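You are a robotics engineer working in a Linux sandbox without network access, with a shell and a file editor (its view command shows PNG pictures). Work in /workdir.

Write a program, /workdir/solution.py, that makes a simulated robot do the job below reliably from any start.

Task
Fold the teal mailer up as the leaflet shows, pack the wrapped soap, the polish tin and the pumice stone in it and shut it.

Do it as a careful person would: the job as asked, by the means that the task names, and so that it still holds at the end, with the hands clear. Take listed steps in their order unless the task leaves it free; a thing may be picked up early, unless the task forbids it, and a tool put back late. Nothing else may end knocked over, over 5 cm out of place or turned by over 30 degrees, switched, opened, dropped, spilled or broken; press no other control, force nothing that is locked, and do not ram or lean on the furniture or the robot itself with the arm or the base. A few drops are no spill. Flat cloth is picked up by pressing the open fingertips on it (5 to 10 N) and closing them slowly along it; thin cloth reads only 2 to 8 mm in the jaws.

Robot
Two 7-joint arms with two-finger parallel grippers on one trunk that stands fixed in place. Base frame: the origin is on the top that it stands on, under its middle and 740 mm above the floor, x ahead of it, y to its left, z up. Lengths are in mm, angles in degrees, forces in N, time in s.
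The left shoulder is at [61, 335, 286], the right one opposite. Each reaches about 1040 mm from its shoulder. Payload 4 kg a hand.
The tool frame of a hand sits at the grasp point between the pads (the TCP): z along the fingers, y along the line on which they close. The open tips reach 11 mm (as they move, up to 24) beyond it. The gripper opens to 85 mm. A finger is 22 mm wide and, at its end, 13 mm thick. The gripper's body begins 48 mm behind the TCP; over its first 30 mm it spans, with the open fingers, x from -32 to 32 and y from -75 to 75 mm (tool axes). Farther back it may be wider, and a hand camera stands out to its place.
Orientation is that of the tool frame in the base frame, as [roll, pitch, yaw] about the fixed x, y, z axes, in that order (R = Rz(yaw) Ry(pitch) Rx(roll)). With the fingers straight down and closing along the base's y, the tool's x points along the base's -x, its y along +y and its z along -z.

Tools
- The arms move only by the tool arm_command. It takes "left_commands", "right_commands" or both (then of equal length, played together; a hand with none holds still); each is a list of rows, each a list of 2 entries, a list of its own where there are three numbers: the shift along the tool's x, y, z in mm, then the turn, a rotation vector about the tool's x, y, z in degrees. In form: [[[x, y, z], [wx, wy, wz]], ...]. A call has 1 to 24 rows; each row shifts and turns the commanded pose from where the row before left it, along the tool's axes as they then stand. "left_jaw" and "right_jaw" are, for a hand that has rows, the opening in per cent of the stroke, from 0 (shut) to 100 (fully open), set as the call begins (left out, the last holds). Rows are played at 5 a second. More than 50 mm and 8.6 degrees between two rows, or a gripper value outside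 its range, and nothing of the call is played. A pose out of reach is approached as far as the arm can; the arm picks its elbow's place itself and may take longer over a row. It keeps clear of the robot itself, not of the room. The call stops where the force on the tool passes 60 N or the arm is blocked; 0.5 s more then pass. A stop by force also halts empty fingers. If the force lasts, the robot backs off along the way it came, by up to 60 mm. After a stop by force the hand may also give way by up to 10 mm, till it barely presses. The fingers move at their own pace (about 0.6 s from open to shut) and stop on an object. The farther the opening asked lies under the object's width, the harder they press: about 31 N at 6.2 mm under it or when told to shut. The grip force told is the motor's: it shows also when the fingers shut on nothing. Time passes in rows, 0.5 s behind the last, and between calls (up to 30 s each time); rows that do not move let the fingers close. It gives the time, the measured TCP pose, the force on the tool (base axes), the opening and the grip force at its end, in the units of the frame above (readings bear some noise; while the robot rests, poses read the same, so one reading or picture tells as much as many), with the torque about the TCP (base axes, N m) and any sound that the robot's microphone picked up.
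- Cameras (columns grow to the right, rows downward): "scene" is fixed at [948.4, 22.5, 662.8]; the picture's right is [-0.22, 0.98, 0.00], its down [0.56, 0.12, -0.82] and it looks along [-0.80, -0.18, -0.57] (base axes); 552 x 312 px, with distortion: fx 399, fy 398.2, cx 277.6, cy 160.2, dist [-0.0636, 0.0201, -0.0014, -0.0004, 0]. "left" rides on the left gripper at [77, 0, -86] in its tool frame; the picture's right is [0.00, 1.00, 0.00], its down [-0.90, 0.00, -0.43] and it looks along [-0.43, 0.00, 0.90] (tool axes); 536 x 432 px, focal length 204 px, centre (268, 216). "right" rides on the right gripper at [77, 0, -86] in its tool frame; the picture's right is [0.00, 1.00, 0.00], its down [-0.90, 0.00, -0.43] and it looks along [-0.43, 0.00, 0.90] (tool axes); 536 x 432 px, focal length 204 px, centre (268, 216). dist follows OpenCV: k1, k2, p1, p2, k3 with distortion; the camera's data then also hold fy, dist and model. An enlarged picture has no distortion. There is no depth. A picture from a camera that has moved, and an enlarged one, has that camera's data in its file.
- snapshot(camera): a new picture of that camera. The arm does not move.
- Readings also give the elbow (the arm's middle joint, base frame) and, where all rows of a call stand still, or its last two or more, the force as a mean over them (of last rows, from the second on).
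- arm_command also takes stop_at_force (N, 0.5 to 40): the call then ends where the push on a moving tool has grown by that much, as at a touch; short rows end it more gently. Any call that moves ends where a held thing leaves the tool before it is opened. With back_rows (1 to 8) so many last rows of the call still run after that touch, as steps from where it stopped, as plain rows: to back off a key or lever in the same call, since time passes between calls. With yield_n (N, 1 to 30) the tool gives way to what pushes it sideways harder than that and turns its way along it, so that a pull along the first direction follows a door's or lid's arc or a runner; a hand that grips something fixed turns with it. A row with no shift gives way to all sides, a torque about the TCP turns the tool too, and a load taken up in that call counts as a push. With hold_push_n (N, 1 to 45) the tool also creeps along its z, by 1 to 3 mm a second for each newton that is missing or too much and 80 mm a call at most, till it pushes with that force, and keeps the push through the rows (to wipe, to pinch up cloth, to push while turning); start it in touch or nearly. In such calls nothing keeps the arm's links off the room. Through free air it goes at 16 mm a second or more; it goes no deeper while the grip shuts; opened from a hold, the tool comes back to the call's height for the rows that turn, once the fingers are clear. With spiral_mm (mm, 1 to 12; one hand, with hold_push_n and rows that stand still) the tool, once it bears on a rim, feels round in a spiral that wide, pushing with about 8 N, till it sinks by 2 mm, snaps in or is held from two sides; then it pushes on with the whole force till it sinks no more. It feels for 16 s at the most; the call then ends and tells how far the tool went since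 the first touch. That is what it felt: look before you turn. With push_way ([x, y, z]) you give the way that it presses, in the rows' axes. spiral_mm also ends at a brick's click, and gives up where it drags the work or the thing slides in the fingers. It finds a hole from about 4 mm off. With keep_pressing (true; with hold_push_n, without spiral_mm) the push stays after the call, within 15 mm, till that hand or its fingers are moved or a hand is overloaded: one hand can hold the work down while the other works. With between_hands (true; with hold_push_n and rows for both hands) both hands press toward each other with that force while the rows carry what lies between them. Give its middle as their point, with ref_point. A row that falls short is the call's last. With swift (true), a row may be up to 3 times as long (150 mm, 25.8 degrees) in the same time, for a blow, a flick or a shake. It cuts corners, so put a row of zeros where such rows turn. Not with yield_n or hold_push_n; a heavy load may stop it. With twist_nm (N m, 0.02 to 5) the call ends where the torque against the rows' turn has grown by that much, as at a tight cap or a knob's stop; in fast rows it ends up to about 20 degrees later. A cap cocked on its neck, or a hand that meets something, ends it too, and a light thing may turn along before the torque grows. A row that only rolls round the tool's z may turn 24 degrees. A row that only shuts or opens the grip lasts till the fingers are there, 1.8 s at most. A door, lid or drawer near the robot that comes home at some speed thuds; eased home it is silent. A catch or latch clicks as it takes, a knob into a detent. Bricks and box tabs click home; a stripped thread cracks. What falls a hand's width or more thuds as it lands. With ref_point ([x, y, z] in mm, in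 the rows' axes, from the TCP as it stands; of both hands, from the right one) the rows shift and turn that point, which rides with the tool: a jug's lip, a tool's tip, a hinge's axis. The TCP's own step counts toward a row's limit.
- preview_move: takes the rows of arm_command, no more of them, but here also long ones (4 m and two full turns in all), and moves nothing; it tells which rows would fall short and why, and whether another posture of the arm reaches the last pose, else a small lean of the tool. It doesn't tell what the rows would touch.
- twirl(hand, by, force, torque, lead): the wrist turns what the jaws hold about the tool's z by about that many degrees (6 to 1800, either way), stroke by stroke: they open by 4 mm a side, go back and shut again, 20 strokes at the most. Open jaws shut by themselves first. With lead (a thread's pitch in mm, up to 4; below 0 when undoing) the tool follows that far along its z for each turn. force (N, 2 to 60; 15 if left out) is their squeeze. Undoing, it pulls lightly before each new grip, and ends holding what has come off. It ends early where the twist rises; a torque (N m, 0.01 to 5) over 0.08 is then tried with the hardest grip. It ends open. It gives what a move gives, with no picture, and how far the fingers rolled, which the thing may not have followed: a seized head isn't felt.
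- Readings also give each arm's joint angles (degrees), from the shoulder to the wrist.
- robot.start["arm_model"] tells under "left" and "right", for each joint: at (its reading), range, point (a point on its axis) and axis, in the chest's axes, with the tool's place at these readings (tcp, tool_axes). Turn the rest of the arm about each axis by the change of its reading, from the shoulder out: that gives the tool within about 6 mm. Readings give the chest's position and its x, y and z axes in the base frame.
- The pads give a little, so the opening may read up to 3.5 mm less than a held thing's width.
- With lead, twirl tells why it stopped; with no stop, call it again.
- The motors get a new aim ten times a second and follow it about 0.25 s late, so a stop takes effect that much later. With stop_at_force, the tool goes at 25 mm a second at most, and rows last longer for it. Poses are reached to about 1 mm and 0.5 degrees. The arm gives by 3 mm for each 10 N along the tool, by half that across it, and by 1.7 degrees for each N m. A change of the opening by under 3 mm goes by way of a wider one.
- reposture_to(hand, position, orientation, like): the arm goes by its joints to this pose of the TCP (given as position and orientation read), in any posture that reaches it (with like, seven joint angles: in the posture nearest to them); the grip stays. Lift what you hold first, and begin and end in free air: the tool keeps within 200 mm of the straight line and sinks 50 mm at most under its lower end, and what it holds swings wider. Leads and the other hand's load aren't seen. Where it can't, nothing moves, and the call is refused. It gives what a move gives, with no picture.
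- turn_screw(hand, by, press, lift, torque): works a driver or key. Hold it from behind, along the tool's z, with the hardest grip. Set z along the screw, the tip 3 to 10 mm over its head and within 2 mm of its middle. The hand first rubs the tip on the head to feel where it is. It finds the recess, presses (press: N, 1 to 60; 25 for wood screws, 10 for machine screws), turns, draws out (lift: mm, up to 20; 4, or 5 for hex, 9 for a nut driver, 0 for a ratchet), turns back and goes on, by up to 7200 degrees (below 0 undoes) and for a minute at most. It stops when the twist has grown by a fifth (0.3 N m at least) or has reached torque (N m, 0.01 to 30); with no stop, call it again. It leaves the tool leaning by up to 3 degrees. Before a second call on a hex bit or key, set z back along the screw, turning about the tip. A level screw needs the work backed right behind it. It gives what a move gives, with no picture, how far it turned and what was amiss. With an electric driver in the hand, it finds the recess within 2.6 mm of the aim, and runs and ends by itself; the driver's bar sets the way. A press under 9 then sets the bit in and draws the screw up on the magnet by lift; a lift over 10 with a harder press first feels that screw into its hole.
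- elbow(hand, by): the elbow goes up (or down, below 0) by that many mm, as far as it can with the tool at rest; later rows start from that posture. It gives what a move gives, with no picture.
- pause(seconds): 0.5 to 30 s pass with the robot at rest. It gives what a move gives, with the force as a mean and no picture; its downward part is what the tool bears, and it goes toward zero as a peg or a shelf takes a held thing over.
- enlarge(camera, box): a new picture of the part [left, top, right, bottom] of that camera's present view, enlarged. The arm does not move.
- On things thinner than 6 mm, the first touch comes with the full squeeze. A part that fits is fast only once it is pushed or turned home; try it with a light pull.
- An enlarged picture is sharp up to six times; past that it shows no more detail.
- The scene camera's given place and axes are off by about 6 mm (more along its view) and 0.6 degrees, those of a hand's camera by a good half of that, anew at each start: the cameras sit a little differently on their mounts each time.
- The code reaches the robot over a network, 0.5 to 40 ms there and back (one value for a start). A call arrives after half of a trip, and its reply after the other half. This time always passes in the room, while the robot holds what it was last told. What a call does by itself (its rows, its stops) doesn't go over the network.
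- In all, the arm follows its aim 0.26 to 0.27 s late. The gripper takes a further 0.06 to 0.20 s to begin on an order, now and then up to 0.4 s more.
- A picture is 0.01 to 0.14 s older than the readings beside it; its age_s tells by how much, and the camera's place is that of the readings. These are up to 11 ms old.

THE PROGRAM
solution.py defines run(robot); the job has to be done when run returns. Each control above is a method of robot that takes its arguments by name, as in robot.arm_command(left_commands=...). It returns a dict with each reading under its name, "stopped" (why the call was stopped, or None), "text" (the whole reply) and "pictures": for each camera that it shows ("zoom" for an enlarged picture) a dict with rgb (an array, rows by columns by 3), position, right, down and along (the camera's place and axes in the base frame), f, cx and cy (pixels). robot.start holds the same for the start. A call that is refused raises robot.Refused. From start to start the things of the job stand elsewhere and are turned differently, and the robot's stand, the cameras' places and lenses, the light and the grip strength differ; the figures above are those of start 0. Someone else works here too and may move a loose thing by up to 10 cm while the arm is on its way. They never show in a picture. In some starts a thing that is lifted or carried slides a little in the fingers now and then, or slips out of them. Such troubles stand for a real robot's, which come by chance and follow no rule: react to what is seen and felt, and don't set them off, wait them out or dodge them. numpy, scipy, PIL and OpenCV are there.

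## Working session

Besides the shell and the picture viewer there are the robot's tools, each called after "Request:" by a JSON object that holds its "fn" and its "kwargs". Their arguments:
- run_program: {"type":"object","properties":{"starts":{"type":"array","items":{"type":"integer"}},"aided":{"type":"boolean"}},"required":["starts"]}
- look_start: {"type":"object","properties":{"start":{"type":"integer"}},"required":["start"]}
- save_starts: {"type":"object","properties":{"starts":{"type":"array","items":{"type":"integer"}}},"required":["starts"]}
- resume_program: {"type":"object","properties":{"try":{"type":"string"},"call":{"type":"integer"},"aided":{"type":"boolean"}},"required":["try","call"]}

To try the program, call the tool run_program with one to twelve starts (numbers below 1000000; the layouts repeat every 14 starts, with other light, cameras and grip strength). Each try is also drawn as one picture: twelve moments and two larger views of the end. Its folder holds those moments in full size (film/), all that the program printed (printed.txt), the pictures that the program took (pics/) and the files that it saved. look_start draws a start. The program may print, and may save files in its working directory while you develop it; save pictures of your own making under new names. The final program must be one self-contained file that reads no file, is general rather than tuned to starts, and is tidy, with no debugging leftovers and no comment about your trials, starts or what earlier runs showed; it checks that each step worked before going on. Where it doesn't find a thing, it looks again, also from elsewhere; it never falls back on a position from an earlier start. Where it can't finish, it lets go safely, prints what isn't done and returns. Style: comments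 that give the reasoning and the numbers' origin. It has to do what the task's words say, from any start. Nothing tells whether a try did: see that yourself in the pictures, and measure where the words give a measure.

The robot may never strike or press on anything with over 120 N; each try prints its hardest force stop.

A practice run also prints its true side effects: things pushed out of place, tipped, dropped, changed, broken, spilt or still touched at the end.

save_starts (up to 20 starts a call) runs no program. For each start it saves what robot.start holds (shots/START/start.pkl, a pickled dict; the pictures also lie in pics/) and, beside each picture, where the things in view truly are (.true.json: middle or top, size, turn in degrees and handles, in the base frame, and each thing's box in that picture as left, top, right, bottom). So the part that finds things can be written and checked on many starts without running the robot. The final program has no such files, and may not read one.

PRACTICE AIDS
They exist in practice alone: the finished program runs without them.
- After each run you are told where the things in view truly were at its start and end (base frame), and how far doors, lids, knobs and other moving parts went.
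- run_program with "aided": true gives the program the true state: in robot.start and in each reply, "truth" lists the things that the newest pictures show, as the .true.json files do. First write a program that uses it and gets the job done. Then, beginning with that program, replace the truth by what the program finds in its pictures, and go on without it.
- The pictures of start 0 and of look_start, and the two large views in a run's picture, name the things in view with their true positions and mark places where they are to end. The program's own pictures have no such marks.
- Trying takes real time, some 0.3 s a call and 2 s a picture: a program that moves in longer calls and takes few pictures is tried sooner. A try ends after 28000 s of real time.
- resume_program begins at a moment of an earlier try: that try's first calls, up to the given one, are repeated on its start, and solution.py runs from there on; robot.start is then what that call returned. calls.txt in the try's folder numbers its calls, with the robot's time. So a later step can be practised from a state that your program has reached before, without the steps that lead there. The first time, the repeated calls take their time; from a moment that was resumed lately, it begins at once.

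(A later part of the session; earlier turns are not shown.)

```bash
cd /workdir && cat s/steps.py
```

```text
# ---------------------------------------------------------------- the steps
def arc(angle, radius):
    """Outward and up from a crease to a point on the outer face of a panel that is folded by that angle."""
    return radius * cs(angle) + 1.5 * sn(angle), 1.5 + radius * sn(angle) - 1.5 * cs(angle)


def on_tuck(u, slope, fold, radius, behind=0):
    """A point of the tuck flap, when the lid stands so many degrees up from lying back."""
    way = slope + fold
    return np.array([u, 63.4 + 109 * cs(slope) + radius * cs(way) + behind * sn(way), 62 + 109 * sn(slope) + radius * sn(way) - behind * cs(way)])


def hooking(frame, edge):
    """Frames that bring one pad down behind a flap with its upper edge at `edge`, and draw it forward to where `frame` pinches it."""
    (p, R), width, folds = frame
    end = p + R[:, 2] * tip_z(width)
    start = np.array([end[0], max(end[1], edge[1]) + 14, min(end[2], edge[2] - 18)])
    return [(pad_at(point, R, 60, V), 60, state) for point, state in ((start + 55 * Z, {}), (start, {}), (end, folds))]


def lid_at(slope):
    return {"back": 84, "lid": slope - 84}


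class Job(Handler):
    """The leaflet's steps. Each one starts from the folds that were last seen, so that it can be tried again."""

    def measure(self, hand, name, angles):
        """Measures a fold, whose likeliest angles come first."""
        self.look(hand, states=[{name: angle} for angle in angles])

    def pinch_flap(self, hand, frame):
        self.follow(hand, [frame] * 2, 8, jaws={hand: 0})
        if not 1.3 < self.rig.width(hand) < 8:
            raise Failed("the flap is not between the fingers")

    def bite(self, hand, outside, edge, inward, force):
        """Presses a pad against the edge of a flat panel, and lifts it by friction along the frames `edge`.

        The pad bears on the bench meanwhile: from 1 mm higher it would ride up onto the card."""
        def pressed(frame):  # It is the wrist that gives way, by a degree for 6 mm. The hand is turned to make up for it.
            p, R = frame[0]
            return (p + inward * off + Z * up, rot(np.cross(inward, Z), off / 6) @ R), *frame[1:]

        rig = self.rig
        self.follow(hand, [outside] * 4, 6)
        up, off = rig.bear(hand, 8)[2], 0
        for _ in range(8):
            self.follow(hand, [pressed(edge[0])] * 3, 2.5)
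            felt = rig.force(hand)
            missing = force + felt @ self.M.R @ inward
            if missing < 1.5:
                break
            off += min(4, 0.6 * missing)
            up += np.clip((felt[2] - 6) / 5, -0.8, 1)
        self.follow(hand, [pressed(frame) for frame in edge[1:]], 2.2)

    def fold_front(self, last):
        """A pad lifts the wall's edge by friction, gets under it and takes it round to the angle `last`.

        The first lift needs the holding hand in line with the pad, or the blank turns away. For the second it stands aside."""
        first, lifting = self.folds.get("front", 0), last < 90

        def pad(c, angle, radius=None):
            out, up = arc(angle, radius or np.interp(angle, (0, 60, 120), (55, 46, 45)))
            R = tool(c.camera, np.interp(angle, (20, min(last, 100)), (7, c.forward)), c.side)  # 7 degrees keep the other finger off the card
            up += 11 * abs(sn(c.side)) - np.interp(angle, (0, 10), (1, 0))
            return pad_at((c.u, -56.5 - out, up), R, 48, -V), 48, {"front": angle}

        def over(c):
            return [pad(c, angle) for angle in (8, 15, 30, 45, 60, 75, 90, 110, 130, 145, 160) if min(first - 15, 45) <= angle <= last]

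        def frames(c):
            outside = pad(c, 0 if lifting else first - 12, 66)
            return [moved(outside, 25 * Z), outside] + over(c)

        works = options(frames, lambda c: abs(c.side) / (20 if lifting else 40) + c.forward / 100,
                        u=(-70, -40, 40, 70), camera=(0, 180), side=(0, -15, 15), forward=(7, 25))
        holds = presses(u=(-70, -45, -20, 20, 45, 70), v=[29 if lifting else 25], camera=(-90, -45, -135, 0, 180, 90),
                        forward=(0, -15 if lifting else 25), side=(0, -15, 15, -30, 30))
        hand, c = self.prepare(works, holds, 48 if lifting else 44, give=0, spacing=50 if lifting else 160)
        self.follow(hand, frames(c)[:2], 6)
        if lifting:  # The crease yields with 3.6 N at the edge, which takes a bite of 13 N. At 23 N the blank creeps away.
            self.bite(hand, pad(c, 0, 66), [pad(c, angle, 54) for angle in (0, 10, 20, 30, 38)], V, 18 + len(self.tried))
            self.follow(hand, [pad(c, 30, 62), pad(c, 6, 64)], 8)
        self.follow(hand, over(c), 5)
        self.rig.call("pause", seconds=3 if lifting else 9)  # the crease creeps for about 10 s
        back = [pad(c, angle) for angle in np.linspace(last, last / 2 - 5, 4)] + [pad(c, last / 2 - 5, 66)] * lifting
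        self.follow(hand, back + [moved(back[-1], 50 * Z)], 12)
        self.let_go(other(hand))
        if not lifting:  # the ears have met the end strips and are bent back
            self.folds.update({("front ear", s): -22 for s in (1, -1)})
        self.measure(hand, "front", (28, 0) if lifting else range(87, 10, -12))

    def raise_back(self):
        """The back wall has no free edge. So it is held flat, and the floor is tipped up by the front wall."""
        def tipped(c, angle):
            (p, R), hinge, turn = astride(c)[-1][0], np.array([c.u, -56.5, 1.5]), rot(U, -angle / 4)
            p = hinge + 113 * (V - cs(angle) * V + sn(angle) * Z) + turn @ (p - hinge)
            return (p, turn @ R), 3, {"floor": angle, "back": angle, "front": 90 - 0.75 * angle}

        def frames(c):
            return astride(c) + [tipped(c, angle) for angle in range(16, 81, 16)] + [(*astride(c)[-1][:2], {"back": a}) for a in (8, 16, 28, 42)]

        holds = presses(130, u=(-80, -50, 50, 80), v=[88], camera=range(-135, 181, 45), forward=(-8, -16), side=(0, -20, 20, -40, 40))
        hand, c = self.prepare(pinches(frames=frames), holds, 30, overhang=45, shared=8)
        self.follow(hand, frames(c)[3:8], 12)
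        self.rig.call("pause", seconds=9)  # with the wall under 33 degrees, the blank would rock over onto it
        self.rig.shift(other(hand), 22 * Z, mm=8)
        self.follow(hand, [tipped(c, 60), tipped(c, 45)], 12)
        self.rig.shift(other(hand), 110 * Z)
        self.grips[other(hand)] = None
        self.follow(hand, [tipped(c, angle) for angle in (30, 15, 0)], 12)
        self.folds["front"] = 90
        self.measure(other(hand), "back", (39, 46, 32, 24, 16, 8, 0))

    def fold_back(self):
        """A finger hooks behind a wing of the lid and stands it up. Then the hand pinches it and lays the wall over."""
        first = self.folds["back"] + self.folds.get("lid", 0) * 0.6

        def hook(c, angle, behind=0):
            out, up = arc(angle, 156)
            R = tool(c.camera, 0, c.s * c.side)
            return pad_at((c.s * 116, 56.5 + out + behind, up - np.interp(angle, (30, 90), (22, 34))), R, 60, V), 60, {"back": angle}

        def held(c, angle):
            point = c.s * 116, 56.5 + 61 * cs(angle), 61 * sn(angle) + 62
            return tips_at(point, tool(c.camera, 0, c.s * c.side), 3), 3, {"back": angle, "lid": 90 - angle}

        def raising(c):
            return [moved(hook(c, first - 2, 18), 50 * Z), hook(c, first - 2, 18)] + [hook(c, angle) for angle in np.linspace(first, 80, 4)]

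        def frames(c):
            return raising(c) + [held(c, angle) for angle in (90, 105, 120, 136, 152)] + [(*moved(held(c, 90), 80 * Z)[:2], {"back": 84, "lid": -27})]

        works = options(frames, lambda c: c.side / 100, s=(1, -1), camera=(0, 180), side=(0, 15, 30))
        hand, c = self.prepare(works, pinches(), 0, give=10, overhang=20, shared=9)
        self.follow(hand, raising(c), 12)
        self.pinch_flap(hand, held(c, 84))
        self.follow(hand, [held(c, 90)], 4)
        # Bearing on the wall's top keeps the floor down, so that the other hand can make room.
        sunk = self.rig.bear(hand, 20)
        self.follow(hand, [moved(held(c, angle), sunk) for angle in (100, 110, 120)], 4)
        self.let_go(other(hand))
        self.make_way(other(hand), [self.M.pose(held(c, 152)[0])], room=170)
        self.follow(hand, [moved(held(c, angle), sunk) for angle in (130, 140, 152)], 4)
        self.rig.call("pause", seconds=8)
        self.follow(hand, [moved(held(c, angle), sunk) for angle in (138, 122, 109)], 8)
        self.rig.jaws(hand, 85)
        self.follow(hand, [moved(held(c, 90), 10 * Z), moved(held(c, 85), 90 * Z)], 15)
        self.folds.update({("back ear", s): -16 for s in (1, -1)})
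        self.look(hand, states=[{"back": back, "lid": lid} for back in range(84, 0, -8) for lid in range(-28, 60, 11)])

    def fold_ear(self, wall, s):
        """The shut fingers sweep an ear round till it lies against its wall."""
        name, back = (wall + " ear", s), wall == "back"
        first = self.folds[name]

        def pushed(c, angle):
            camera = -np.interp(angle, (10, 100), (c.turn, 90 if back else c.turn))
            R = tool(90 + s * (camera - 90), np.interp(angle, (30, 150), (c.ahead, c.forward)), s * np.interp(angle, (10, 90, 150), (c.side, 0, c.last)))
            at = s * (100 + np.interp(angle, (10, 60, 150), (46 if back else 44, 37, 40))), 71 if back else -79
            tip = touching(name, {**self.folds, **upright, name: angle}, at, R, SHUT)
            return tips_at(tip + Z * max(0, 7 - (tip + SHUT @ R.T)[:, 2].min()), R, 0), 0, {**upright, name: max(angle, first)}

        def frames(c):
            sweep = [pushed(c, angle) for angle in np.linspace(first, 166, 10)]
            behind = moved(sweep[0], V * (12 if back else -12))
            return [moved(behind, (s * 32, 0, 20)), behind] + sweep

        upright = {} if back else {"front": 90}
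        choices = (dict(turn=(0, 45, 90), side=(0, 15, 30), ahead=(15, 30, 40), forward=(10, 25)) if back
                   else dict(turn=(90, -90), side=(0, 15), ahead=[0], forward=(0, -10)))
        # The fingers widen upward. Unless they turn or lean, they meet the ear so near its crease that the whole mailer swings round.
        works = options(frames, lambda c: ((c.turn / 3 + c.side if back else 60 - 4 * c.side) + c.ahead + c.last + abs(c.forward)) / 150,
                        last=(0, 15), **choices)
        works = [o for o in works if not back or o.choice.turn < 90 or o.choice.ahead == 40]  # or the hand fouls the wing
        hand, c = self.prepare(works, pinches(self.sides()))
        self.ease(hand, frames(c), 10)
        self.rig.call("pause", seconds=2)
        self.follow(hand, [moved(pushed(c, angle), up * Z) for angle, up in ((145, 0), (120, 6), (95, 16), (80, 60))], 16, 8)
        self.measure(hand, name, (93, 60, 30, 0))

    def right_back_wall(self, s):
        """Folding its ear lets the back wall sink. A push on the ear's upper edge stands it up again."""
        def frames(c):
            R = tool(90 - s * (c.turn + 90), c.forward, s * c.side)

            def pushed(wall, above=0):
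                Q, t = placed({"back": wall, ("back ear", s): 90})["back ear", s]
                return tips_at(Q @ (s * 142, 103.2, 1.5) + t + (0, -4, above), R, 0), 0, {"back": min(wall, 90)}
            return [pushed(first, 20), pushed(first), pushed(80), pushed(90), pushed(93)]

        first = self.folds["back"] - 3
        works = options(frames, lambda c: (c.turn / 3 + c.side + c.forward) / 100, turn=(0, 45), side=(0, 15), forward=(10, 25))
        hand, c = self.prepare(works, pinches())
        self.follow(hand, frames(c), 4)
        self.rig.call("pause", seconds=8)
        self.rig.shift(hand, 30 * Z, mm=10)
        self.measure(hand, "back", range(84, 60, -5))

    def roll(self, s):
        """An end strip is lifted like the front wall, rolled over the ears, and pressed down till its tabs click into the floor."""
        rig, strip = self.rig, [("outer", s), ("top", s), ("inner", s)]
        outer, top, inner = strip

        def outer_pad(c, crease, angle, radius, folds):
            out, up = arc(angle, radius)
            up += 11 * sn(c.forward) - np.interp(angle, (0, 5), (1, 0))
            return pad_at((s * (crease + out), np.interp(angle, (55, 100), (-28, -20)), up), tool(-90, c.forward, s * 7), 54, s * U), 54, folds

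        def curl(c, angle, radius=62):
            return outer_pad(c, 167, angle, radius, {inner: angle})

        def lift(c, angle):
            return outer_pad(c, 103.5, 18 + 1.1 * angle, np.interp(angle, (0, 35), (104, 98)), {outer: angle, top: 45})

        def over(c, angle, fold, radius, lean):
            """The inner finger's back pushes the strip over, far enough from the creases not to dig into the card."""
            share = ramp(fold, 30, 92)
            R = tool(-90, c.forward + (19 - c.forward) * share, s * lean)
            folds = {outer: angle, top: max(0, fold - 25), inner: min(fold, 25)}
            tip = touching(inner, folds, (s * (170.5 + radius), 22 * share), R, FINGER * (1, -s * np.sign(R[0, 1]), 1))
            return pad_at(tip, R, 54, -s * U), 54, folds

        def down(z, width, side=0, forward=38, fold=99):
            """Astride the wall, and leaning so far that the palm comes down on its top before the tips reach the floor."""
            return pad_at((s * 106, 28, z), tool(-90, forward, s * side), width, s * U), width, {outer: 90, top: 81, inner: fold}

        def lifting(c):
            return [moved(curl(c, 0, 75), 25 * Z), curl(c, 0, 75), curl(c, 40)] + [lift(c, angle) for angle in range(0, 76, 15)]

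        def rolling(c):
            pushes = [over(c, *a) for a in ((28, 22, 42, c.side), (50, 28, 38, c.side), (72, 30, 34, c.side), (90, 33, 32, 20),
                                            (90, 55, 32, 25), (90, 75, 33, 25), (90, 92, 35, 25))]
            return [moved(pushes[0], 60 * Z), *pushes, down(41, 54, 22, 22, 15)]

        # The jaws close as the hand goes down, so that the inner fingertip keeps 42 mm from the wall's top and can't slip off the strip.
        closing = [down(36, 44, 14, 30, 35), down(33, 34, 5, 38, 55), down(31, 24, fold=70), down(31, 16, fold=85)]

        def measure(*states):
            self.look(hand, states=[dict(zip(strip, state)) for state in states])

        flat = bool(self.folds.get(outer, 0) < 22)
        if flat and not self.sides():
            self.right_back_wall(s)
        works = options(lambda c: lifting(c) * flat + rolling(c) + closing[:3] + [down(80, 44)], lambda c: (c.forward + 15 - c.side) / 100,
                        forward=(0, 15, 30), side=(0, 15))
        hand, c = self.prepare(works, pinches(self.sides()))
        if flat:
            self.follow(hand, lifting(c)[:2], 6)
            if self.folds.get(inner, 0) + self.folds.get(top, 0) < 12:
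                self.bite(hand, curl(c, 0, 75), [curl(c, angle) for angle in range(0, 51, 10)], -s * U, 11)
                self.follow(hand, [curl(c, 40, 72), curl(c, 6, 72)], 12)
< truncated 47 characters >curl(c, 17, 53), curl(c, 30, 51)], 5)
            self.follow(hand, lifting(c)[3:], 7)
            self.follow(hand, [lift(c, 55), lift(c, 35), lift(c, 18)], 15)
            self.follow(hand, [moved(lift(c, 18), 45 * Z), rolling(c)[0]], 25, 8)
            measure((39, 12, 12), (20, 12, 12), (3, 12, 12), (0, 0, 0))
            if self.folds[outer] < 22:
                raise Failed("the end strip stayed down")
        rig.heard, stood = "", self.folds[outer] >= 80
        self.follow(hand, rolling(c)[:2], 25, 8)
        self.ease(hand, rolling(c)[2:], 6, 4)
        for frame in closing:
            self.follow(hand, [frame], 5, 4, jaws={hand: frame[1]})
        self.follow(hand, [down(31, 11)] * 4, 6, jaws={hand: 0})
        rig.jaws(hand, 8)  # a light grip, in which the wall can slide
        if rig.width(hand) > 25:
            raise Failed("the end strip does not roll in")
        self.follow(hand, [down(10, 11)], 4, stop_at_force=16)
        for force in (28, 35, 42, 49):  # the tabs go in at 10 to 42 N
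            if "click" not in rig.heard:
                rig.bear(hand, force)
        rig.bear(hand, 0)
        rig.jaws(hand, 44)
        self.follow(hand, [down(80, 44)], 20)
        measure((90, 81, 99), (52, 37, 70), (51, 52, 45), (70, 65, 70), (39, 12, 12))
        if self.folds[outer] < 80 or not ("click" in rig.heard or stood):
            raise Failed("the side wall's tabs did not catch")
        self.folds.update({outer: 90, top: 81, inner: 99, ("front ear", s): 90, ("back ear", s): 90, "front": 90})
        self.locked |= {*strip, ("front ear", s), ("back ear", s), "front"}

    def lay_in(self, name, s):
        """The goods lie side by side across the floor. The hand can't get near a side wall, so it sets them down farther in."""
        rig, width = self.rig, THINGS[name][1]

        def frames(c, off=0):
            u = s * (51 - width / 2) if s else 2
            lowered = Frame(u, 5 - off, c.turn).pose(shifted(grasp(c.lean, width), Z * (6 if s else 17))), width + 8, {}
            return [moved(lowered, (85 if s else 70) * Z), lowered]

        for turn in range(8):
            picks, before = self.best_picks(name), self.M
            works = options(frames, lambda c: np.minimum(picks[c.lean][0], 6) + abs(c.lean[0]) / 50, lean=LEANS[:3], turn=(90, -90))
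            with contextlib.suppress(NoWay):
                hand, c = self.prepare(works, give=2, exposed=[name])
                cost = picks[c.lean][0][HANDS.index(hand)]
                # A thing that only a hand with a steep lean can take is first laid down in the open.
                if self.M is not before or cost > 1.5 + turn / 2 and self.set_aside(name, self.M.out(card(self.folds))):
                    continue
                if cost < np.inf and self.pick(name, hand, c.lean):
                    break
        else:
            raise Failed(f"the {name} can't be taken")
        self.approach(hand, [self.M.pose(frame[0]) for frame in frames(c)])
        self.check_load(name)
        self.look(hand)
        above, lowered = frames(c, self.slid(name, self.views[0], c.lean) @ self.M.R @ V)
        self.follow(hand, [above], 20)
        height = self.set_down(name, hand, self.M.pose(lowered[0]), spare=24)
        self.follow(hand, [above], 20)
        self.inspect(name, hand, self.M.out(lowered[0][0]), height)

    def inspect(self, name, hand, near, height=0):
        self.look(hand)
        if not self.spot(name, self.views[:1], near, 30, height):
            self.seek(name)

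    def stowed(self, name):
        """Whether a thing lies in the mailer, clear of where the lid's wings and tuck flap go down."""
        if name not in self.packed:
            return False
        points = self.packed[name].out(lifted(outline(name), 0))
        return abs(points[:, 0]).max() < 87 and points[:, 1].min() > -48

    def push_out(self, name, s):
        """One pad pushes a thing toward its side wall. The hand leans away from that wall, so the other finger passes over the thing."""
        width, lying = THINGS[name][1], self.packed[name]

        def frames(c):
            R = tool(c.camera, c.forward, -25 * s)
            first, last = ((pad_at((s * u, lying.c[1], 11 + 11 * abs(R[2, 0])), R, 58, -s * U), 58, {}) for u in (s * lying.c[0] - width / 2 - 4, 79 - width))
            return [moved(first, 85 * Z), first, last]

        hand, c = self.prepare(options(frames, lambda c: abs(c.forward) / 50, camera=(90, -90), forward=(0, 15, -15)), give=2)
        above, first, last = frames(c)
        self.approach(hand, [self.M.pose(frame[0]) for frame in frames(c)], 58)
        self.look(hand)
        self.follow(hand, [above, moved(first, 20 * Z)], 20)
        self.ease(hand, [first, last], 5)
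        self.follow(hand, [moved(last, -15 * s * U), moved(above, 15 * Z)], 15)
        self.inspect(name, hand, self.M.out(s * (79 - width / 2) * U))

    def leaves_room(self, name, s):
        """False while a thing lies square on its own side and is still to be pushed out."""
        (length, width, _), lying = THINGS[name], self.packed.get(name)
        return bool(lying) and not (0 < s * lying.c[0] < 75 - width / 2 and (length == width or abs(cs(lying.yaw)) < 0.3))

    def slope(self):
        return self.folds.get("back", 0) + self.folds.get("lid", 0)

    def fold_wing(self, s):
        """A wing is pinched and turned square to the lid; then one finger lays it against the lid."""
        name, slope = ("wing", s), self.slope()
        Q, t = placed(self.folds)[name]

        def on_lid(u, along, off, slope):
            return np.array([s * u, 62 + along * cs(slope) - off * sn(slope), 62 + along * sn(slope) + off * cs(slope)])

        def turned(c, angle):
            point = on_lid(92 + 38 * cs(angle), 68, 38 * sn(angle), 90 - c.lean)
            return tips_at(point, tool(90 - s * (90 + angle), -c.lean), 3), 3, {**lid_at(90 - c.lean), name: angle}

        def pushed(u, along, off, slope, lean, angle):
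            return pad_at(on_lid(u, along, off + 11, slope), tool(-90, -lean), 40, s * U), 40, {**lid_at(slope), name: angle}

        def pushing(c):
            pushes = [pushed(90, 65, 24, 70, c.lean, 95), pushed(70, 58, 20, 66, 5, 135), pushed(56, 50, 12, 60, 0, 160), pushed(49, 48, 4, 52, 0, 170)]
            return pushes + [moved(pushes[2], (s * out, -ahead, up)) for out, ahead, up in ((5, 20, 10), (40, 45, 25), (55, 45, 90))]

        def turning(c):
            if flat:
                return hooking(turned(c, c.first), Q @ (s * 116, 210.5, 0) + t) + [turned(c, angle) for angle in np.linspace(c.first, 98, 5)]
            around = pushed(130, 65, 24, slope, c.lean, self.folds[name])
            return [moved(around, 60 * Z), around]

        flat = self.folds.get(name, 0) < 45
        works = options(lambda c: turning(c) + pushing(c), lambda c: (22 - c.lean) / 50 + (c.first - 22) / 100, lean=(8, 15, 22), first=(22, 36))
        hand, c = self.prepare(works, pinches(self.sides()))
        self.ease(hand, turning(c)[:3], 15)
        if flat:
            self.pinch_flap(hand, turning(c)[3])
            self.ease(hand, turning(c)[4:], 8, 7)
        self.ease(hand, pushing(c)[:4], 7, 5, jaws={hand: 40})
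        self.rig.call("pause", seconds=1.5)
        self.follow(hand, pushing(c)[4:], 16)
        self.look(hand, states=[{name: angle, "lid": lid} for angle in range(96, -5, -16) for lid in (-22, -16, -28, -34)])

    def fold_tuck(self):
        """The tuck flap is pinched and turned forward, which lays the lid back."""
        edge = on_tuck(0, self.slope(), self.folds.get("tuck", 0), 54)

        def held(c, slope, fold):
            R = tool(c.camera, slope + fold - 90, c.side)
            return tips_at(on_tuck(c.u, slope, fold, 24 + 11 * abs(sn(c.side))), R, 3), 3, {**lid_at(slope), "tuck": fold}

        def frames(c):
            turning = [held(c, *angles) for angles in ((66, 20), (50, 55), (38, 82), (28, 107), (60, 55))]
            return hooking(turning[0], edge) + turning + [moved(turning[-1], -70 * turning[-1][0][1][:, 2])]

        works = options(frames, lambda c: abs(c.side) / 50 + abs(c.u) / 200, u=(0, -30, 30), camera=(0, 180), side=(0, -15, 15))
        hand, c = self.prepare(works, pinches(self.sides()))
        self.ease(hand, frames(c)[:3], 15)
        self.pinch_flap(hand, frames(c)[3])
        self.ease(hand, frames(c)[4:7], 8, 5)
        self.rig.call("pause", seconds=2)
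        self.follow(hand, frames(c)[7:8], 10, 5)
        self.rig.jaws(hand, 70, 2)
        self.follow(hand, frames(c)[8:], 20)
        self.look(hand, states=[{"tuck": angle, "lid": lid} for angle in range(53, -5, -13) for lid in (-22, -16, -28, -34)])

    def shut(self):
        """A finger on the tuck flap swings the lid over, keeps the flap bent till it is behind the front wall, and presses the lid home."""
        slope, fold = self.slope(), self.folds["tuck"]

        def rim(c):
            R = tool(90 - 90 * c.s, c.forward, c.s * 25)
            on = tips_at((c.s * 105.5, 0, 65) + 3 * R[:, 0], R, 0), 0, {}
            return [moved(on, 25 * Z), on]

        def swung(c, slope, fold, lean):
            point = on_tuck(c.u, slope, fold, 36, np.interp(slope + fold, (120, 200), (7, 1.5))) + Z * 11 * abs(sn(c.side))
            return pad_at(point, tool(c.camera, lean, c.side), 50, -V), 50, {"back": 88, "lid": slope - 88, "tuck": fold}

        def home(c, slope, lean):
            point = c.u, 63 + 70 * cs(slope) + 1.5 * sn(slope), 62 + 70 * sn(slope) - 1.5 * cs(slope) + 11 * abs(sn(c.side))
            return pad_at(point, tool(c.camera, lean, c.side), 62, V), 62, {"back": 90, "lid": slope - 90, "tuck": 95}

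        def frames(c):
            if slope > 150:  # the flap is in already
                return [moved(home(c, slope, 8), 50 * Z)]
            behind = *moved(swung(c, slope, fold, 0), 22 * np.array([0, sn(slope + fold), -cs(slope + fold)]))[:2], {}
            swing = (62, 55, 0), (80, 72, 0), (95, 92, 0), (110, 106, 0), (130, 114, 3), (146, 118, 8), (156, 115, 16)
            return [moved(behind, 45 * Z), behind] + [swung(c, *a) for a in swing if a[0] > slope - 8]

        works = options(frames, lambda c: abs(c.side) / 50 + abs(c.u) / 200, u=(0, -30, 30), camera=(0, 180), side=(0, -15, 15))
        holds = options(rim, lambda c: c.forward / 100, lambda c: c, s=(1, -1), forward=(0, 15), thickness=[0])
        hand, c = self.prepare(works, holds, 30)
        self.ease(hand, frames(c), 7)
        self.ease(hand, [home(c, 165, 8), home(c, 173, 4), home(c, 178, 2)], 5, jaws={hand: 62})
        self.rig.bear(hand, 10)
        self.rig.shift(hand, 90 * Z, mm=15)
        self.let_go(other(hand))
        self.look(hand, states=[{"lid": lid, "tuck": tuck} for lid, tuck in ((96, 83), (80, 95), (92, 58), (65, 60), (40, 55), (10, 55), (-20, 55))])

    def stages(self):
        """The steps, each with its name, its means and its test. Within a stage an earlier step is done again if it has come undone."""
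        def step(name, done, do, *arguments):
            return SimpleNamespace(name=name, done=done, do=functools.partial(do, *arguments), tries=0)

        def at(name, least):
            return lambda: self.folds.get(name, 0) >= least

        def side(s, word):
            return [*(step(f"fold the {word} {wall} ear", at((wall + " ear", s), 70), self.fold_ear, wall, s) for wall in ("front", "back")),
                    step(f"roll the {word} side wall", lambda: s in self.sides(), self.roll, s)]

        def packing(name, s):
            return [step(f"pack the {name}", lambda: self.stowed(name), self.lay_in, name, s),
                    step(f"push the {name} aside", lambda: self.leaves_room(name, s), self.push_out, name, s)][:2 if s else 1]

        return [
            [step("find the mailer and the goods", lambda: self.bare is not None, self.survey)],
            [step("lift the front wall", at("front", 17), self.fold_front, 60), step("fold the front wall", at("front", 70), self.fold_front, 160)],
            [step("raise the back wall", at("back", 20), self.raise_back), step("fold the back wall", at("back", 72), self.fold_back)],
            side(1, "first"), side(-1, "second"), sum(map(packing, THINGS, (1, -1, 0)), []),
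            [step("fold the first wing", at(("wing", 1), 80), self.fold_wing, 1), step("fold the second wing", at(("wing", -1), 80), self.fold_wing, -1),
             step("fold the tuck flap", at("tuck", 35), self.fold_tuck),
             step("shut the lid", lambda: self.slope() > 172 and self.folds["tuck"] > 70, self.shut)],
        ]

    def withdraw(self, hand):
        """Frees a hand from the card. It may be hooked under a flap, so it goes back the way it came before it rises."""
        rig = self.rig
        if self.grips[hand]:
            return self.let_go(hand)
        back = rig.trail[hand][::-1] * (hand != rig.loaded)
        if hand != rig.loaded and 1 < rig.width(hand) < 30:
            rig.jaws(hand, 44)
        if back and not rig.move({hand: back}, 10, 6, stop_at_force=18):
            rig.jaws(hand, 85)
        if rig.aim[hand][0][2] < 150:
            rig.shift(hand, -60 * unit(rig.aim[hand][1][:, 2] - Z), mm=10, stop_at_force=25)

    def recover(self):
        """After a failure: frees the hands, the holding one last, gets rid of a load, and sees how things stand."""
        for hand in sorted(HANDS, key=lambda hand: bool(self.grips[hand])):
            with contextlib.suppress(Failed):
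                self.withdraw(hand)
            self.rig.trail[hand] = []
        with contextlib.suppress(Failed):
            if self.rig.loaded:
                self.unload()
            if self.M:
                self.reassess()

    def attempt(self, step):
        self.attempted, step.tries = None, step.tries + 1
        try:
            step.do()
            if not step.done():
                raise Failed("it did not hold")
        except Failed as failure:
            print(f"Could not {step.name}: {failure}")
            self.tried.append(self.attempted)
            self.recover()

    def complete(self, stage):
        """Gives each step up to six tries, in another way if there is a good one."""
        self.tried, self.dead_ends = [], []
        while not all(step.done() for step in stage):
            step = next(step for step in stage if not step.done())
            if step.tries == 6:
                return False
            self.attempt(step)
        return True

    def stand_clear(self):
        for hand in HANDS:
            with contextlib.suppress(Failed):
                self.let_go(hand)
                if self.M:
                    self.make_way(hand, [(self.M.out(100 * Z), tool(0))], room=260)


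def run(robot):
    job = Job(Rig(robot))
    stages = job.stages()
    for i, stage in enumerate(stages):
        if not job.complete(stage):
            print("Not done:", ", ".join(step.name for later in stages[i:] for step in later if not step.done()))
            break
    job.stand_clear()
```

```bash
cd /workdir && cat s/handle.py
```

```text
# ---------------------------------------------------------- holding and moving
def moved(frame, by):
    return shifted(frame[0], np.asarray(by, float)), *frame[1:]


def presses(rise=45, **choices):
    """Holds with the shut fingers standing on flat card; the hand comes from `rise` mm above."""
    def frames(c):
        R = tool(c.camera, c.forward, c.side)
        on = tips_at((c.u, c.v, 3 - (SHUT @ R.T)[:, 2].min()), R, 0), 0, {}
        return [moved(on, rise * Z), on]
    return options(frames, lambda c: (abs(c.forward) + abs(c.side)) / 100, lambda c: c, thickness=[0], **choices)


def astride(c):
    """The frames that take a standing wall between the fingers, 35 mm deep."""
    R = tool(c.camera, c.forward, c.side)
    on = tips_at((c.u, c.v, 26 + 11 * abs(R[2, 0])), R, c.thickness)
    return [(shifted(on, -55 * R[:, 2]), 60, {}), (on, 60, {}), (on, c.thickness, {})]


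def pinches(sides=(), frames=astride):
    """Holds on the front wall, and on the finished side walls."""
    def some(**choices):
        return options(frames, lambda c: (abs(c.forward) + abs(c.side)) / 100, lambda c: c, **choices)
    return (some(u=(-70, -35, 35, 70), v=[-56.5], camera=(0, 180), forward=[0], side=(0, -15, 15, -30, 30), thickness=[3])
            + some(u=[s * 100.3 for s in sides], v=(0, -20), camera=[-90], forward=(0, 15, 30), side=[0], thickness=[10]))


# How the hand may lean along a thing that it takes, and across it. Only the first three fit into the mailer.
LEANS = [(pitch, roll) for roll in (0, -12, 12) for pitch in (0, -15, 15, -30, 30, -42, 42)]


def grasp(lean, width):
    """In a thing's own frame: the fingers across it, their lowest corner 4 mm over the bench once they are shut on it."""
    R = tool(0, *lean[::-1])
    lowest_corner = 9 - 11 * abs(R[2, 0]) - width / 2 * abs(R[2, 1])
    return shifted(tips_at((0, 0, 9), R, width), R[:, 2] * (lowest_corner - 4) / -R[2, 2])


class Handler(Watch):
    """Takes holds, and moves the mailer and the goods about."""

    def __init__(self, rig):
        super().__init__(rig)
        self.load, self.sought, self.attempted, self.packed = None, None, None, {}

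    def follow(self, hand, frames, mm, deg=3, **how):
        return self.rig.move({hand: [self.M.pose(frame[0]) for frame in frames]}, mm, deg, **how)

    def ease(self, hand, frames, mm, deg=3, **how):
        """Follows frames that fold card. A crease takes under 5 N, so that a greater push means a jam."""
        if not self.follow(hand, frames, mm, deg, stop_at_force=22, **how):
            raise Failed("the card jams")

    def sides(self):
        return [s for s in (1, -1) if ("inner", s) in self.locked]

    def let_go(self, *hands):
        for hand in hands:
            grip, self.grips[hand] = self.grips[hand], None
            if grip and grip.thickness:
                self.rig.bear(hand, 0)
                self.rig.jaws(hand, 44, 2)
                self.rig.shift(hand, -60 * self.rig.aim[hand][1][:, 2], mm=20)
                if "front" not in self.locked:
                    self.folds["front"] = 82
            elif grip:
                self.rig.shift(hand, 45 * Z, mm=15)
            if grip:
                self.rig.trail[hand] = []

    def approach(self, hand, poses, width=None):
        """Takes a hand to the first of some poses, with the other one out of their way unless it holds the mailer."""
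        if self.grips[other(hand)]:
            return self.travel(hand, poses, width)
        known = list(self.dead_ends)
        try:
            self.make_way(other(hand), poses)
            self.travel(hand, poses, width)
        except NoWay:
            self.dead_ends = known
            with contextlib.suppress(NoWay):
                self.make_way(other(hand), poses, room=330)
            self.travel(hand, poses, width)

    def hover(self, hand, option):
        """Brings a hand to an option's first frame and looks from there. False if the mailer is not where it was."""
        before = self.M
        self.approach(hand, option.poses(before), option.frames[0][1])
        self.look(hand)
        return before.off(self.M.row)[0] < 14

    def take(self, hand, option):
        """Takes an option's hold, unless the hand has it."""
        rig, grip = self.rig, option.grip
        if self.grips[hand] != grip:
            self.let_go(hand)
            if not self.hover(hand, option):
                return False
            self.grips[hand] = grip
            self.follow(hand, option.frames[:1] + [moved(option.frames[1], 15 * Z)] * (not grip.thickness), 20)
            self.follow(hand, option.frames[1:2], 15 if grip.thickness else 6)
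            if grip.thickness:
                rig.jaws(hand, 0, 4)
                self.folds["front"] = 90
        if grip.thickness and not 0.45 * grip.thickness < rig.width(hand) < grip.thickness + 2.5:
            raise Failed("the wall is not between the fingers")
        return True

    def route(self, goal, wish):
        """The first leg of the best way for the mailer to a place, if any: cost, places, hand and hold. Another hand may do the second."""
        rest, flat = card(self.folds), self.folds.get("front", 0) < 45
        holds = presses(u=(-60, 0, 60), v=[0], camera=(0, -90, 180, 90), forward=(0, 25), side=(-25, 0, 25)) if flat else pinches(self.sides())
        holds = [o for o in holds if gap(o.frames[-1][0], hull(60)[FINGERS:], rest) > 3]

        def hindrance(places):
            margins = self.card_margins(places, rest)
            return np.where((margins < np.minimum(0, margins[0] - 2)).any(0), PRICE, 0).sum()

        def leg(start, end):
            places = start.toward(end)
            costs = np.array([self.rate(o, places).max(1) + (start is self.M) * self.regrasp(o)[:, 0]
                              - 0.25 * np.array([end is goal and wish == (hand, o.grip) for hand in HANDS]) for o in holds])
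            k, h = np.unravel_index(costs.argmin(), costs.shape)
            return SimpleNamespace(cost=costs[k, h] + hindrance(places), places=places, hand=HANDS[h], hold=holds[k])

        best = leg(self.M, goal)
        if best.cost > 1.2:
            places = self.places()[0]
            places = places[np.minimum(self.M.off(places), goal.off(places)) > 45]
            stops = (Frame(*row) for row in places[np.argsort(self.M.off(places) + goal.off(places))][:1500:3])
            stops = (stop for stop in stops if hindrance(self.M.toward(stop)) + hindrance(stop.toward(goal)) < best.cost - 0.5)
            for stop in itertools.islice(stops, 25):
                first = leg(self.M, stop)
                first.cost += 0.5 + leg(stop, goal).cost if first.cost < best.cost else 0
                best = min(best, first, key=lambda way: way.cost)
        return best if best.cost < np.inf else None

    def bring(self, leg):
        rig, hand, goal = self.rig, leg.hand, Frame(*leg.places[-1])
        self.let_go(other(hand))
        if not self.take(hand, leg.hold):
            return
        if leg.hold.grip.thickness:
            rig.bear(hand, 0)
            held = self.M.local(rig.aim[hand])
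            path, push = [shifted(Frame(*row).pose(held), 3 * Z) for row in self.M.toward(goal)] + [goal.pose(held)], {}
        else:  # Flat card follows the fingers that press on it by three quarters of their way, once the arm has given by 10 mm.
            rig.bear(hand, 26)
            path = [shifted(rig.aim[hand], (goal.c - self.M.c) / 0.75 + 10 * unit(goal.c - self.M.c))]
            push = dict(hold_push_n=26, push_way=(-rig.aim[hand][1][2]).tolist())
        self.make_way(other(hand), path)
        rig.move({hand: path}, 14, 3, **push)
        self.M = goal
        if push:
            self.let_go(hand)
            rig.aim[hand] = rig.pose(hand)
        self.look(hand)

    def hold(self, hand, option, force):
        """Takes a hold and bears down on it. False if the mailer is not where it was."""
        taken = self.take(hand, option)
        if taken:
            self.rig.bear(hand, force)
        return taken

    def prepare(self, works, holds=(), force=15, **how):
        """Plans a step, clears its place, brings the mailer there and holds it. Gives the working hand, which is ready, and its choice."""
        shunned = []
        for turn in range(16):
            plan = self.choose(works, holds, reluctance=0.1 * turn, shunned=shunned, **how)
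            hand, holder = plan.hand, other(plan.hand)
            used = [spread(plan.place.row, points)[0] for points in (plan.moving, plan.work.cloud, *([plan.hold.cloud] if holds else []))]
            leg = None if plan.place is self.M else self.route(plan.place, (hand, plan.work.grip) if plan.work.grip else (holder, holds and plan.hold.grip))
            if leg:
                used += list(spread(np.vstack([leg.places[1:], plan.place.row]), lowest(card(self.folds))))
            margins = dict(zip(OBSTACLES, self.margins(np.vstack(used))))
            blocking = min(THINGS, key=margins.get)
            with contextlib.suppress(NoWay):
                if not leg and plan.place is not self.M:
                    shunned.append(plan.place)
                elif margins[blocking] < -2:
                    if self.set_aside(blocking, np.vstack(used)):
                        continue
                    if self.cover(self.M.row, blocking)[0] > 0.4 and "exposed" not in how:
                        self.prepare(pinches(self.sides()), exposed=[blocking])
                    else:
                        shunned.append(plan.place)
                elif leg:
                    self.bring(leg)
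                else:
                    self.attempted = plan.work.choice
                    self.let_go(*[h for h, option in ((hand, plan.work), (holder, plan.hold)) if not option or option.grip != self.grips[h]])
                    if not holds or (self.hold(hand, plan.work, 0) and self.hold(holder, plan.hold, force) if plan.work.grip
                                     else self.hold(holder, plan.hold, force) and self.hover(hand, plan.work)):
                        return hand, plan.work.choice
        raise Failed("the mailer does not come to rest at a good place")

    # ---- the goods
    def holds(self, point):
        return len(self.sides()) == 2 and all(abs(self.M.inv(point)[:2]) < (95, 55))

    def note(self, name, frame):
        """What lies in the mailer is noted in its frame, and goes along with it."""
        self.packed.pop(name, None)
        if frame and self.holds(frame.c):
            self.packed[name] = Frame(*self.M.inv(frame.c)[:2], frame.yaw - self.M.yaw)
        super().note(name, None if name in self.packed else frame)

    def where(self, name):
        lying = self.packed.get(name)
        return Frame(*self.M.out(lying.c)[:2], self.M.yaw + lying.yaw) if lying else self.things[name]

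    def picks(self, name, lean):
        """The way to take a thing with the hand at that lean, and the turns of its frame that look the same."""
        length, width, _ = THINGS[name]
        on = shifted(grasp(lean, width), 7 * Z * (name in self.packed)), width + (12 if name in self.packed else 17), {}
        return Option([moved(on, 95 * Z), on], abs(lean[0]) / 70 + abs(lean[1]) / 15), table([0], [0], range(0, 360, 180 if length > width else 30))

    def best_picks(self, name):
        """For each lean, the cost for each hand and the frame that goes with it."""
        frame, cardboard, found = self.where(name), self.M.out(card(self.folds)), {}
        self.mark(name, 999)
        for lean in LEANS:
            option, turns = self.picks(name, lean)
            places = frame.row + turns
            costs = self.rate(option, places) + [shortfall(gap(option.poses(Frame(*row))[1], hull(option.frames[1][1])[FINGERS:], cardboard) - 2, 15)
                                                 for row in places]
            found[lean] = costs.min(1), [Frame(*row) for row in places[costs.argmin(1)]]
        self.note(name, frame)
        return found

    def spot(self, name, views, centre, far, height=0):
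        """Looks for a thing within `far` mm of a point."""
        boxed = far < 40 and self.holds(centre)
        for view in views * boxed:  # what the walls hide is not missing
            walls = [self.M.out(corners) for panel, corners in zip(PANELS, folded(CORNERS, self.folds)) if panel in self.locked]
            view.open *= view.shadow(walls) == 0
        looks = [likeness(view, name, self.tints, boxed) for view in views]
        frame, score = find(views, looks, name, Chart(centre, far + 64, 4), self.near & (size(BENCH.xy - centre[:2]) < far), height + 3 * boxed)
        if score > 0.35:
            self.note(name, frame)
        return score > 0.35

    def pick(self, name, hand, lean):
        """Takes up a thing. False if it has been moved so far that this has to be planned anew."""
        rig, (length, width, _), option = self.rig, THINGS[name], self.picks(name, lean)[0]
        aimed = self.best_picks(name)[lean][1][HANDS.index(hand)]
        self.let_go(*HANDS)
        self.approach(hand, option.poses(aimed), option.frames[0][1])
        for height, far in ((35, 140), (0, 30)):
            views = [self.snap(hand), self.zoom(aimed.c, 150)]  # glare may blind the hand's camera
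            if not any(self.spot(name, some, aimed.c, far) for some in (views, views[1:])) and self.sought != name:
                self.seek(name)
                return False
            seen = self.where(name)
            seen = Frame(*seen.c[:2], aimed.yaw + (length > width) * wrap(2 * (seen.yaw - aimed.yaw)) / 2)
            if aimed.off(seen.row)[0] > 40:
                return False
            aimed, pose = seen, option.poses(seen)[1]
            rig.move({hand: [shifted(pose, Z * max(height, 22))]}, 20)
        self.sought = None
        if not rig.move({hand: [pose]}, 5, stop_at_force=10):
            raise Failed(f"the fingers came down on something at the {name}")
        rig.jaws(hand, 0, 4)
        self.note(name, None)
        rig.loaded, self.load = hand, (name, aimed, option)
        rig.shift(hand, 40 * Z, mm=12)
        self.check_load(name)
        return True

    def carries(self, name):
        return -7 < self.rig.width(self.rig.loaded) - THINGS[name][1] < 5

    def slid(self, name, view, lean):
        """How far a held thing is from where it was to be gripped. Its near end shows against the teal floor under it."""
        (p, R), (q, Q) = self.rig.pose(self.rig.loaded), grasp(lean, THINGS[name][1])
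        middle, along, steps = p - R @ Q.T @ q, R @ Q[0], np.arange(-22, 23)
        teal = sample(view.vote, view.project(middle + np.outer(THINGS[name][0] / 2 + steps, along))[None])[0] > 0
        return along * steps[teal.argmax()] * (teal[-1] and not teal[0])

    def check_load(self, name):
        if not self.carries(name):
            raise Failed(f"the {name} is not between the fingers")

    def unload(self):
        """After a failure: puts a held thing back where it was taken. One that has slipped out is looked for under the hand."""
        rig, hand, (name, frame, option) = self.rig, self.rig.loaded, self.load
        try:
            self.check_load(name)
            self.put(name, hand, option, frame)
        except Failed:
            if self.carries(name):
                raise
            rig.loaded = None
            self.note(name, Frame(*rig.aim[hand][0][:2], frame.yaw))
            self.seek(name)

    def put(self, name, hand, option, frame):
        poses = option.poses(frame)
        self.approach(hand, poses)
        self.set_down(name, hand, poses[1])
        self.note(name, frame)
        self.rig.move({hand: poses[:1]}, 20)

    def set_down(self, name, hand, pose, spare=12):
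        """Lowers a held thing till it touches, at most `spare` mm above its pose, and lets go. Gives that height."""
        rig = self.rig
        if not rig.move({hand: [shifted(pose, spare * Z)]}, 10, stop_at_force=6):
            raise Failed(f"the {name} comes down on something")
        self.check_load(name)
        rig.move({hand: [pose]}, 4, stop_at_force=6)
        rig.jaws(hand, THINGS[name][1] + 8)
        rig.loaded = None
        self.note(name, Frame(*pose[0][:2], bearing(np.cross(pose[1][:, 1], Z))))
        return max(0, rig.aim[hand][0][2] - pose[0][2])

    def seek(self, name):
        """Looks for a thing from all round its last place."""
        centre, self.sought = self.where(name).c, name
        if not self.spot(name, self.round_trip(centre, 260), centre, 400):
            raise Failed(f"the {name} is not to be found")

    def free_spots(self, name, used):
        """Places for a thing on the bare bench, what they cost, and what nearness to the points that are `used` adds to that."""
        frame, (length, width, _) = self.where(name), THINGS[name]
        roomy = ndimage.distance_transform_edt(self.bare & self.near) * BENCH.step > length / 2
        places = (lifted(BENCH.xy[::5, ::5][roomy[::5, ::5]], 0)[:, None] + table([0], [0], range(0, 360, 45))).reshape(-1, 3)
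        around = spread(places, lifted(np.vstack([outline(name) * (1, k) for k in (0, 1, 1 + 50 / width)]), 5))  # with room for the fingers
        self.mark(name, 999)
        margins = self.margins(around)
        costs = shortfall(margins[:, -len(THINGS):].min(1), 30) + crowding(margins) + size(places[:, :2] - frame.c[:2]) / 800
        costs += shortfall(cKDTree(self.M.out(lowest(card(self.folds)))[:, :2]).query(around[..., :2])[0].min(1) - 8, 30)
        costs += 3 * ramp(places[:, 0], 100, 0) * (places[:, 1] * self.M.c[1] > 0) * (abs(places[:, 1]) < 335)  # the lid will bar the way there
        places, around, costs = (values[costs < 6] for values in (places, around, costs))
        takes = self.rate(self.picks(name, LEANS[0])[0], places)
        self.note(name, frame)
        away = cKDTree(used[used[:, 2] < 28, :2]).query(around[:, :2 * len(outline(name)), :2])[0].min(1)
        # A spot that is still in the way serves to pass the thing on to the other hand.
        return places, costs + np.minimum(takes.min(0) + shortfall(away - 10, 130), 4 + takes.max(0) + self.awkward(name))

    def awkward(self, name):
        """No cost if one of the hands has trouble taking a thing, else an endless one."""
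        return 0 if np.min([costs for costs, _ in self.best_picks(name).values()], 0).max() > 1.2 else np.inf

    def set_aside(self, name, used):
        """Moves a thing out of the way. False if there is no spot for it."""
        picks, (places, base) = self.best_picks(name), self.free_spots(name, used)
        costs = np.array([self.rate(self.picks(name, lean)[0], places) + picks[lean][0][:, None] + base for lean in LEANS])
        if costs.min(initial=np.inf) == np.inf:
            return False
        k, h, _ = np.unravel_index(costs.argmin(), costs.shape)
        option = self.picks(name, LEANS[k])[0]
        if not self.pick(name, HANDS[h], LEANS[k]):
            return True
        for _ in range(5):
            with contextlib.suppress(NoWay):
                self.put(name, HANDS[h], option, Frame(*places[(self.rate(option, places)[h] + base).argmin()]))
                return True
        raise Failed(f"the {name} can't be set aside")
```

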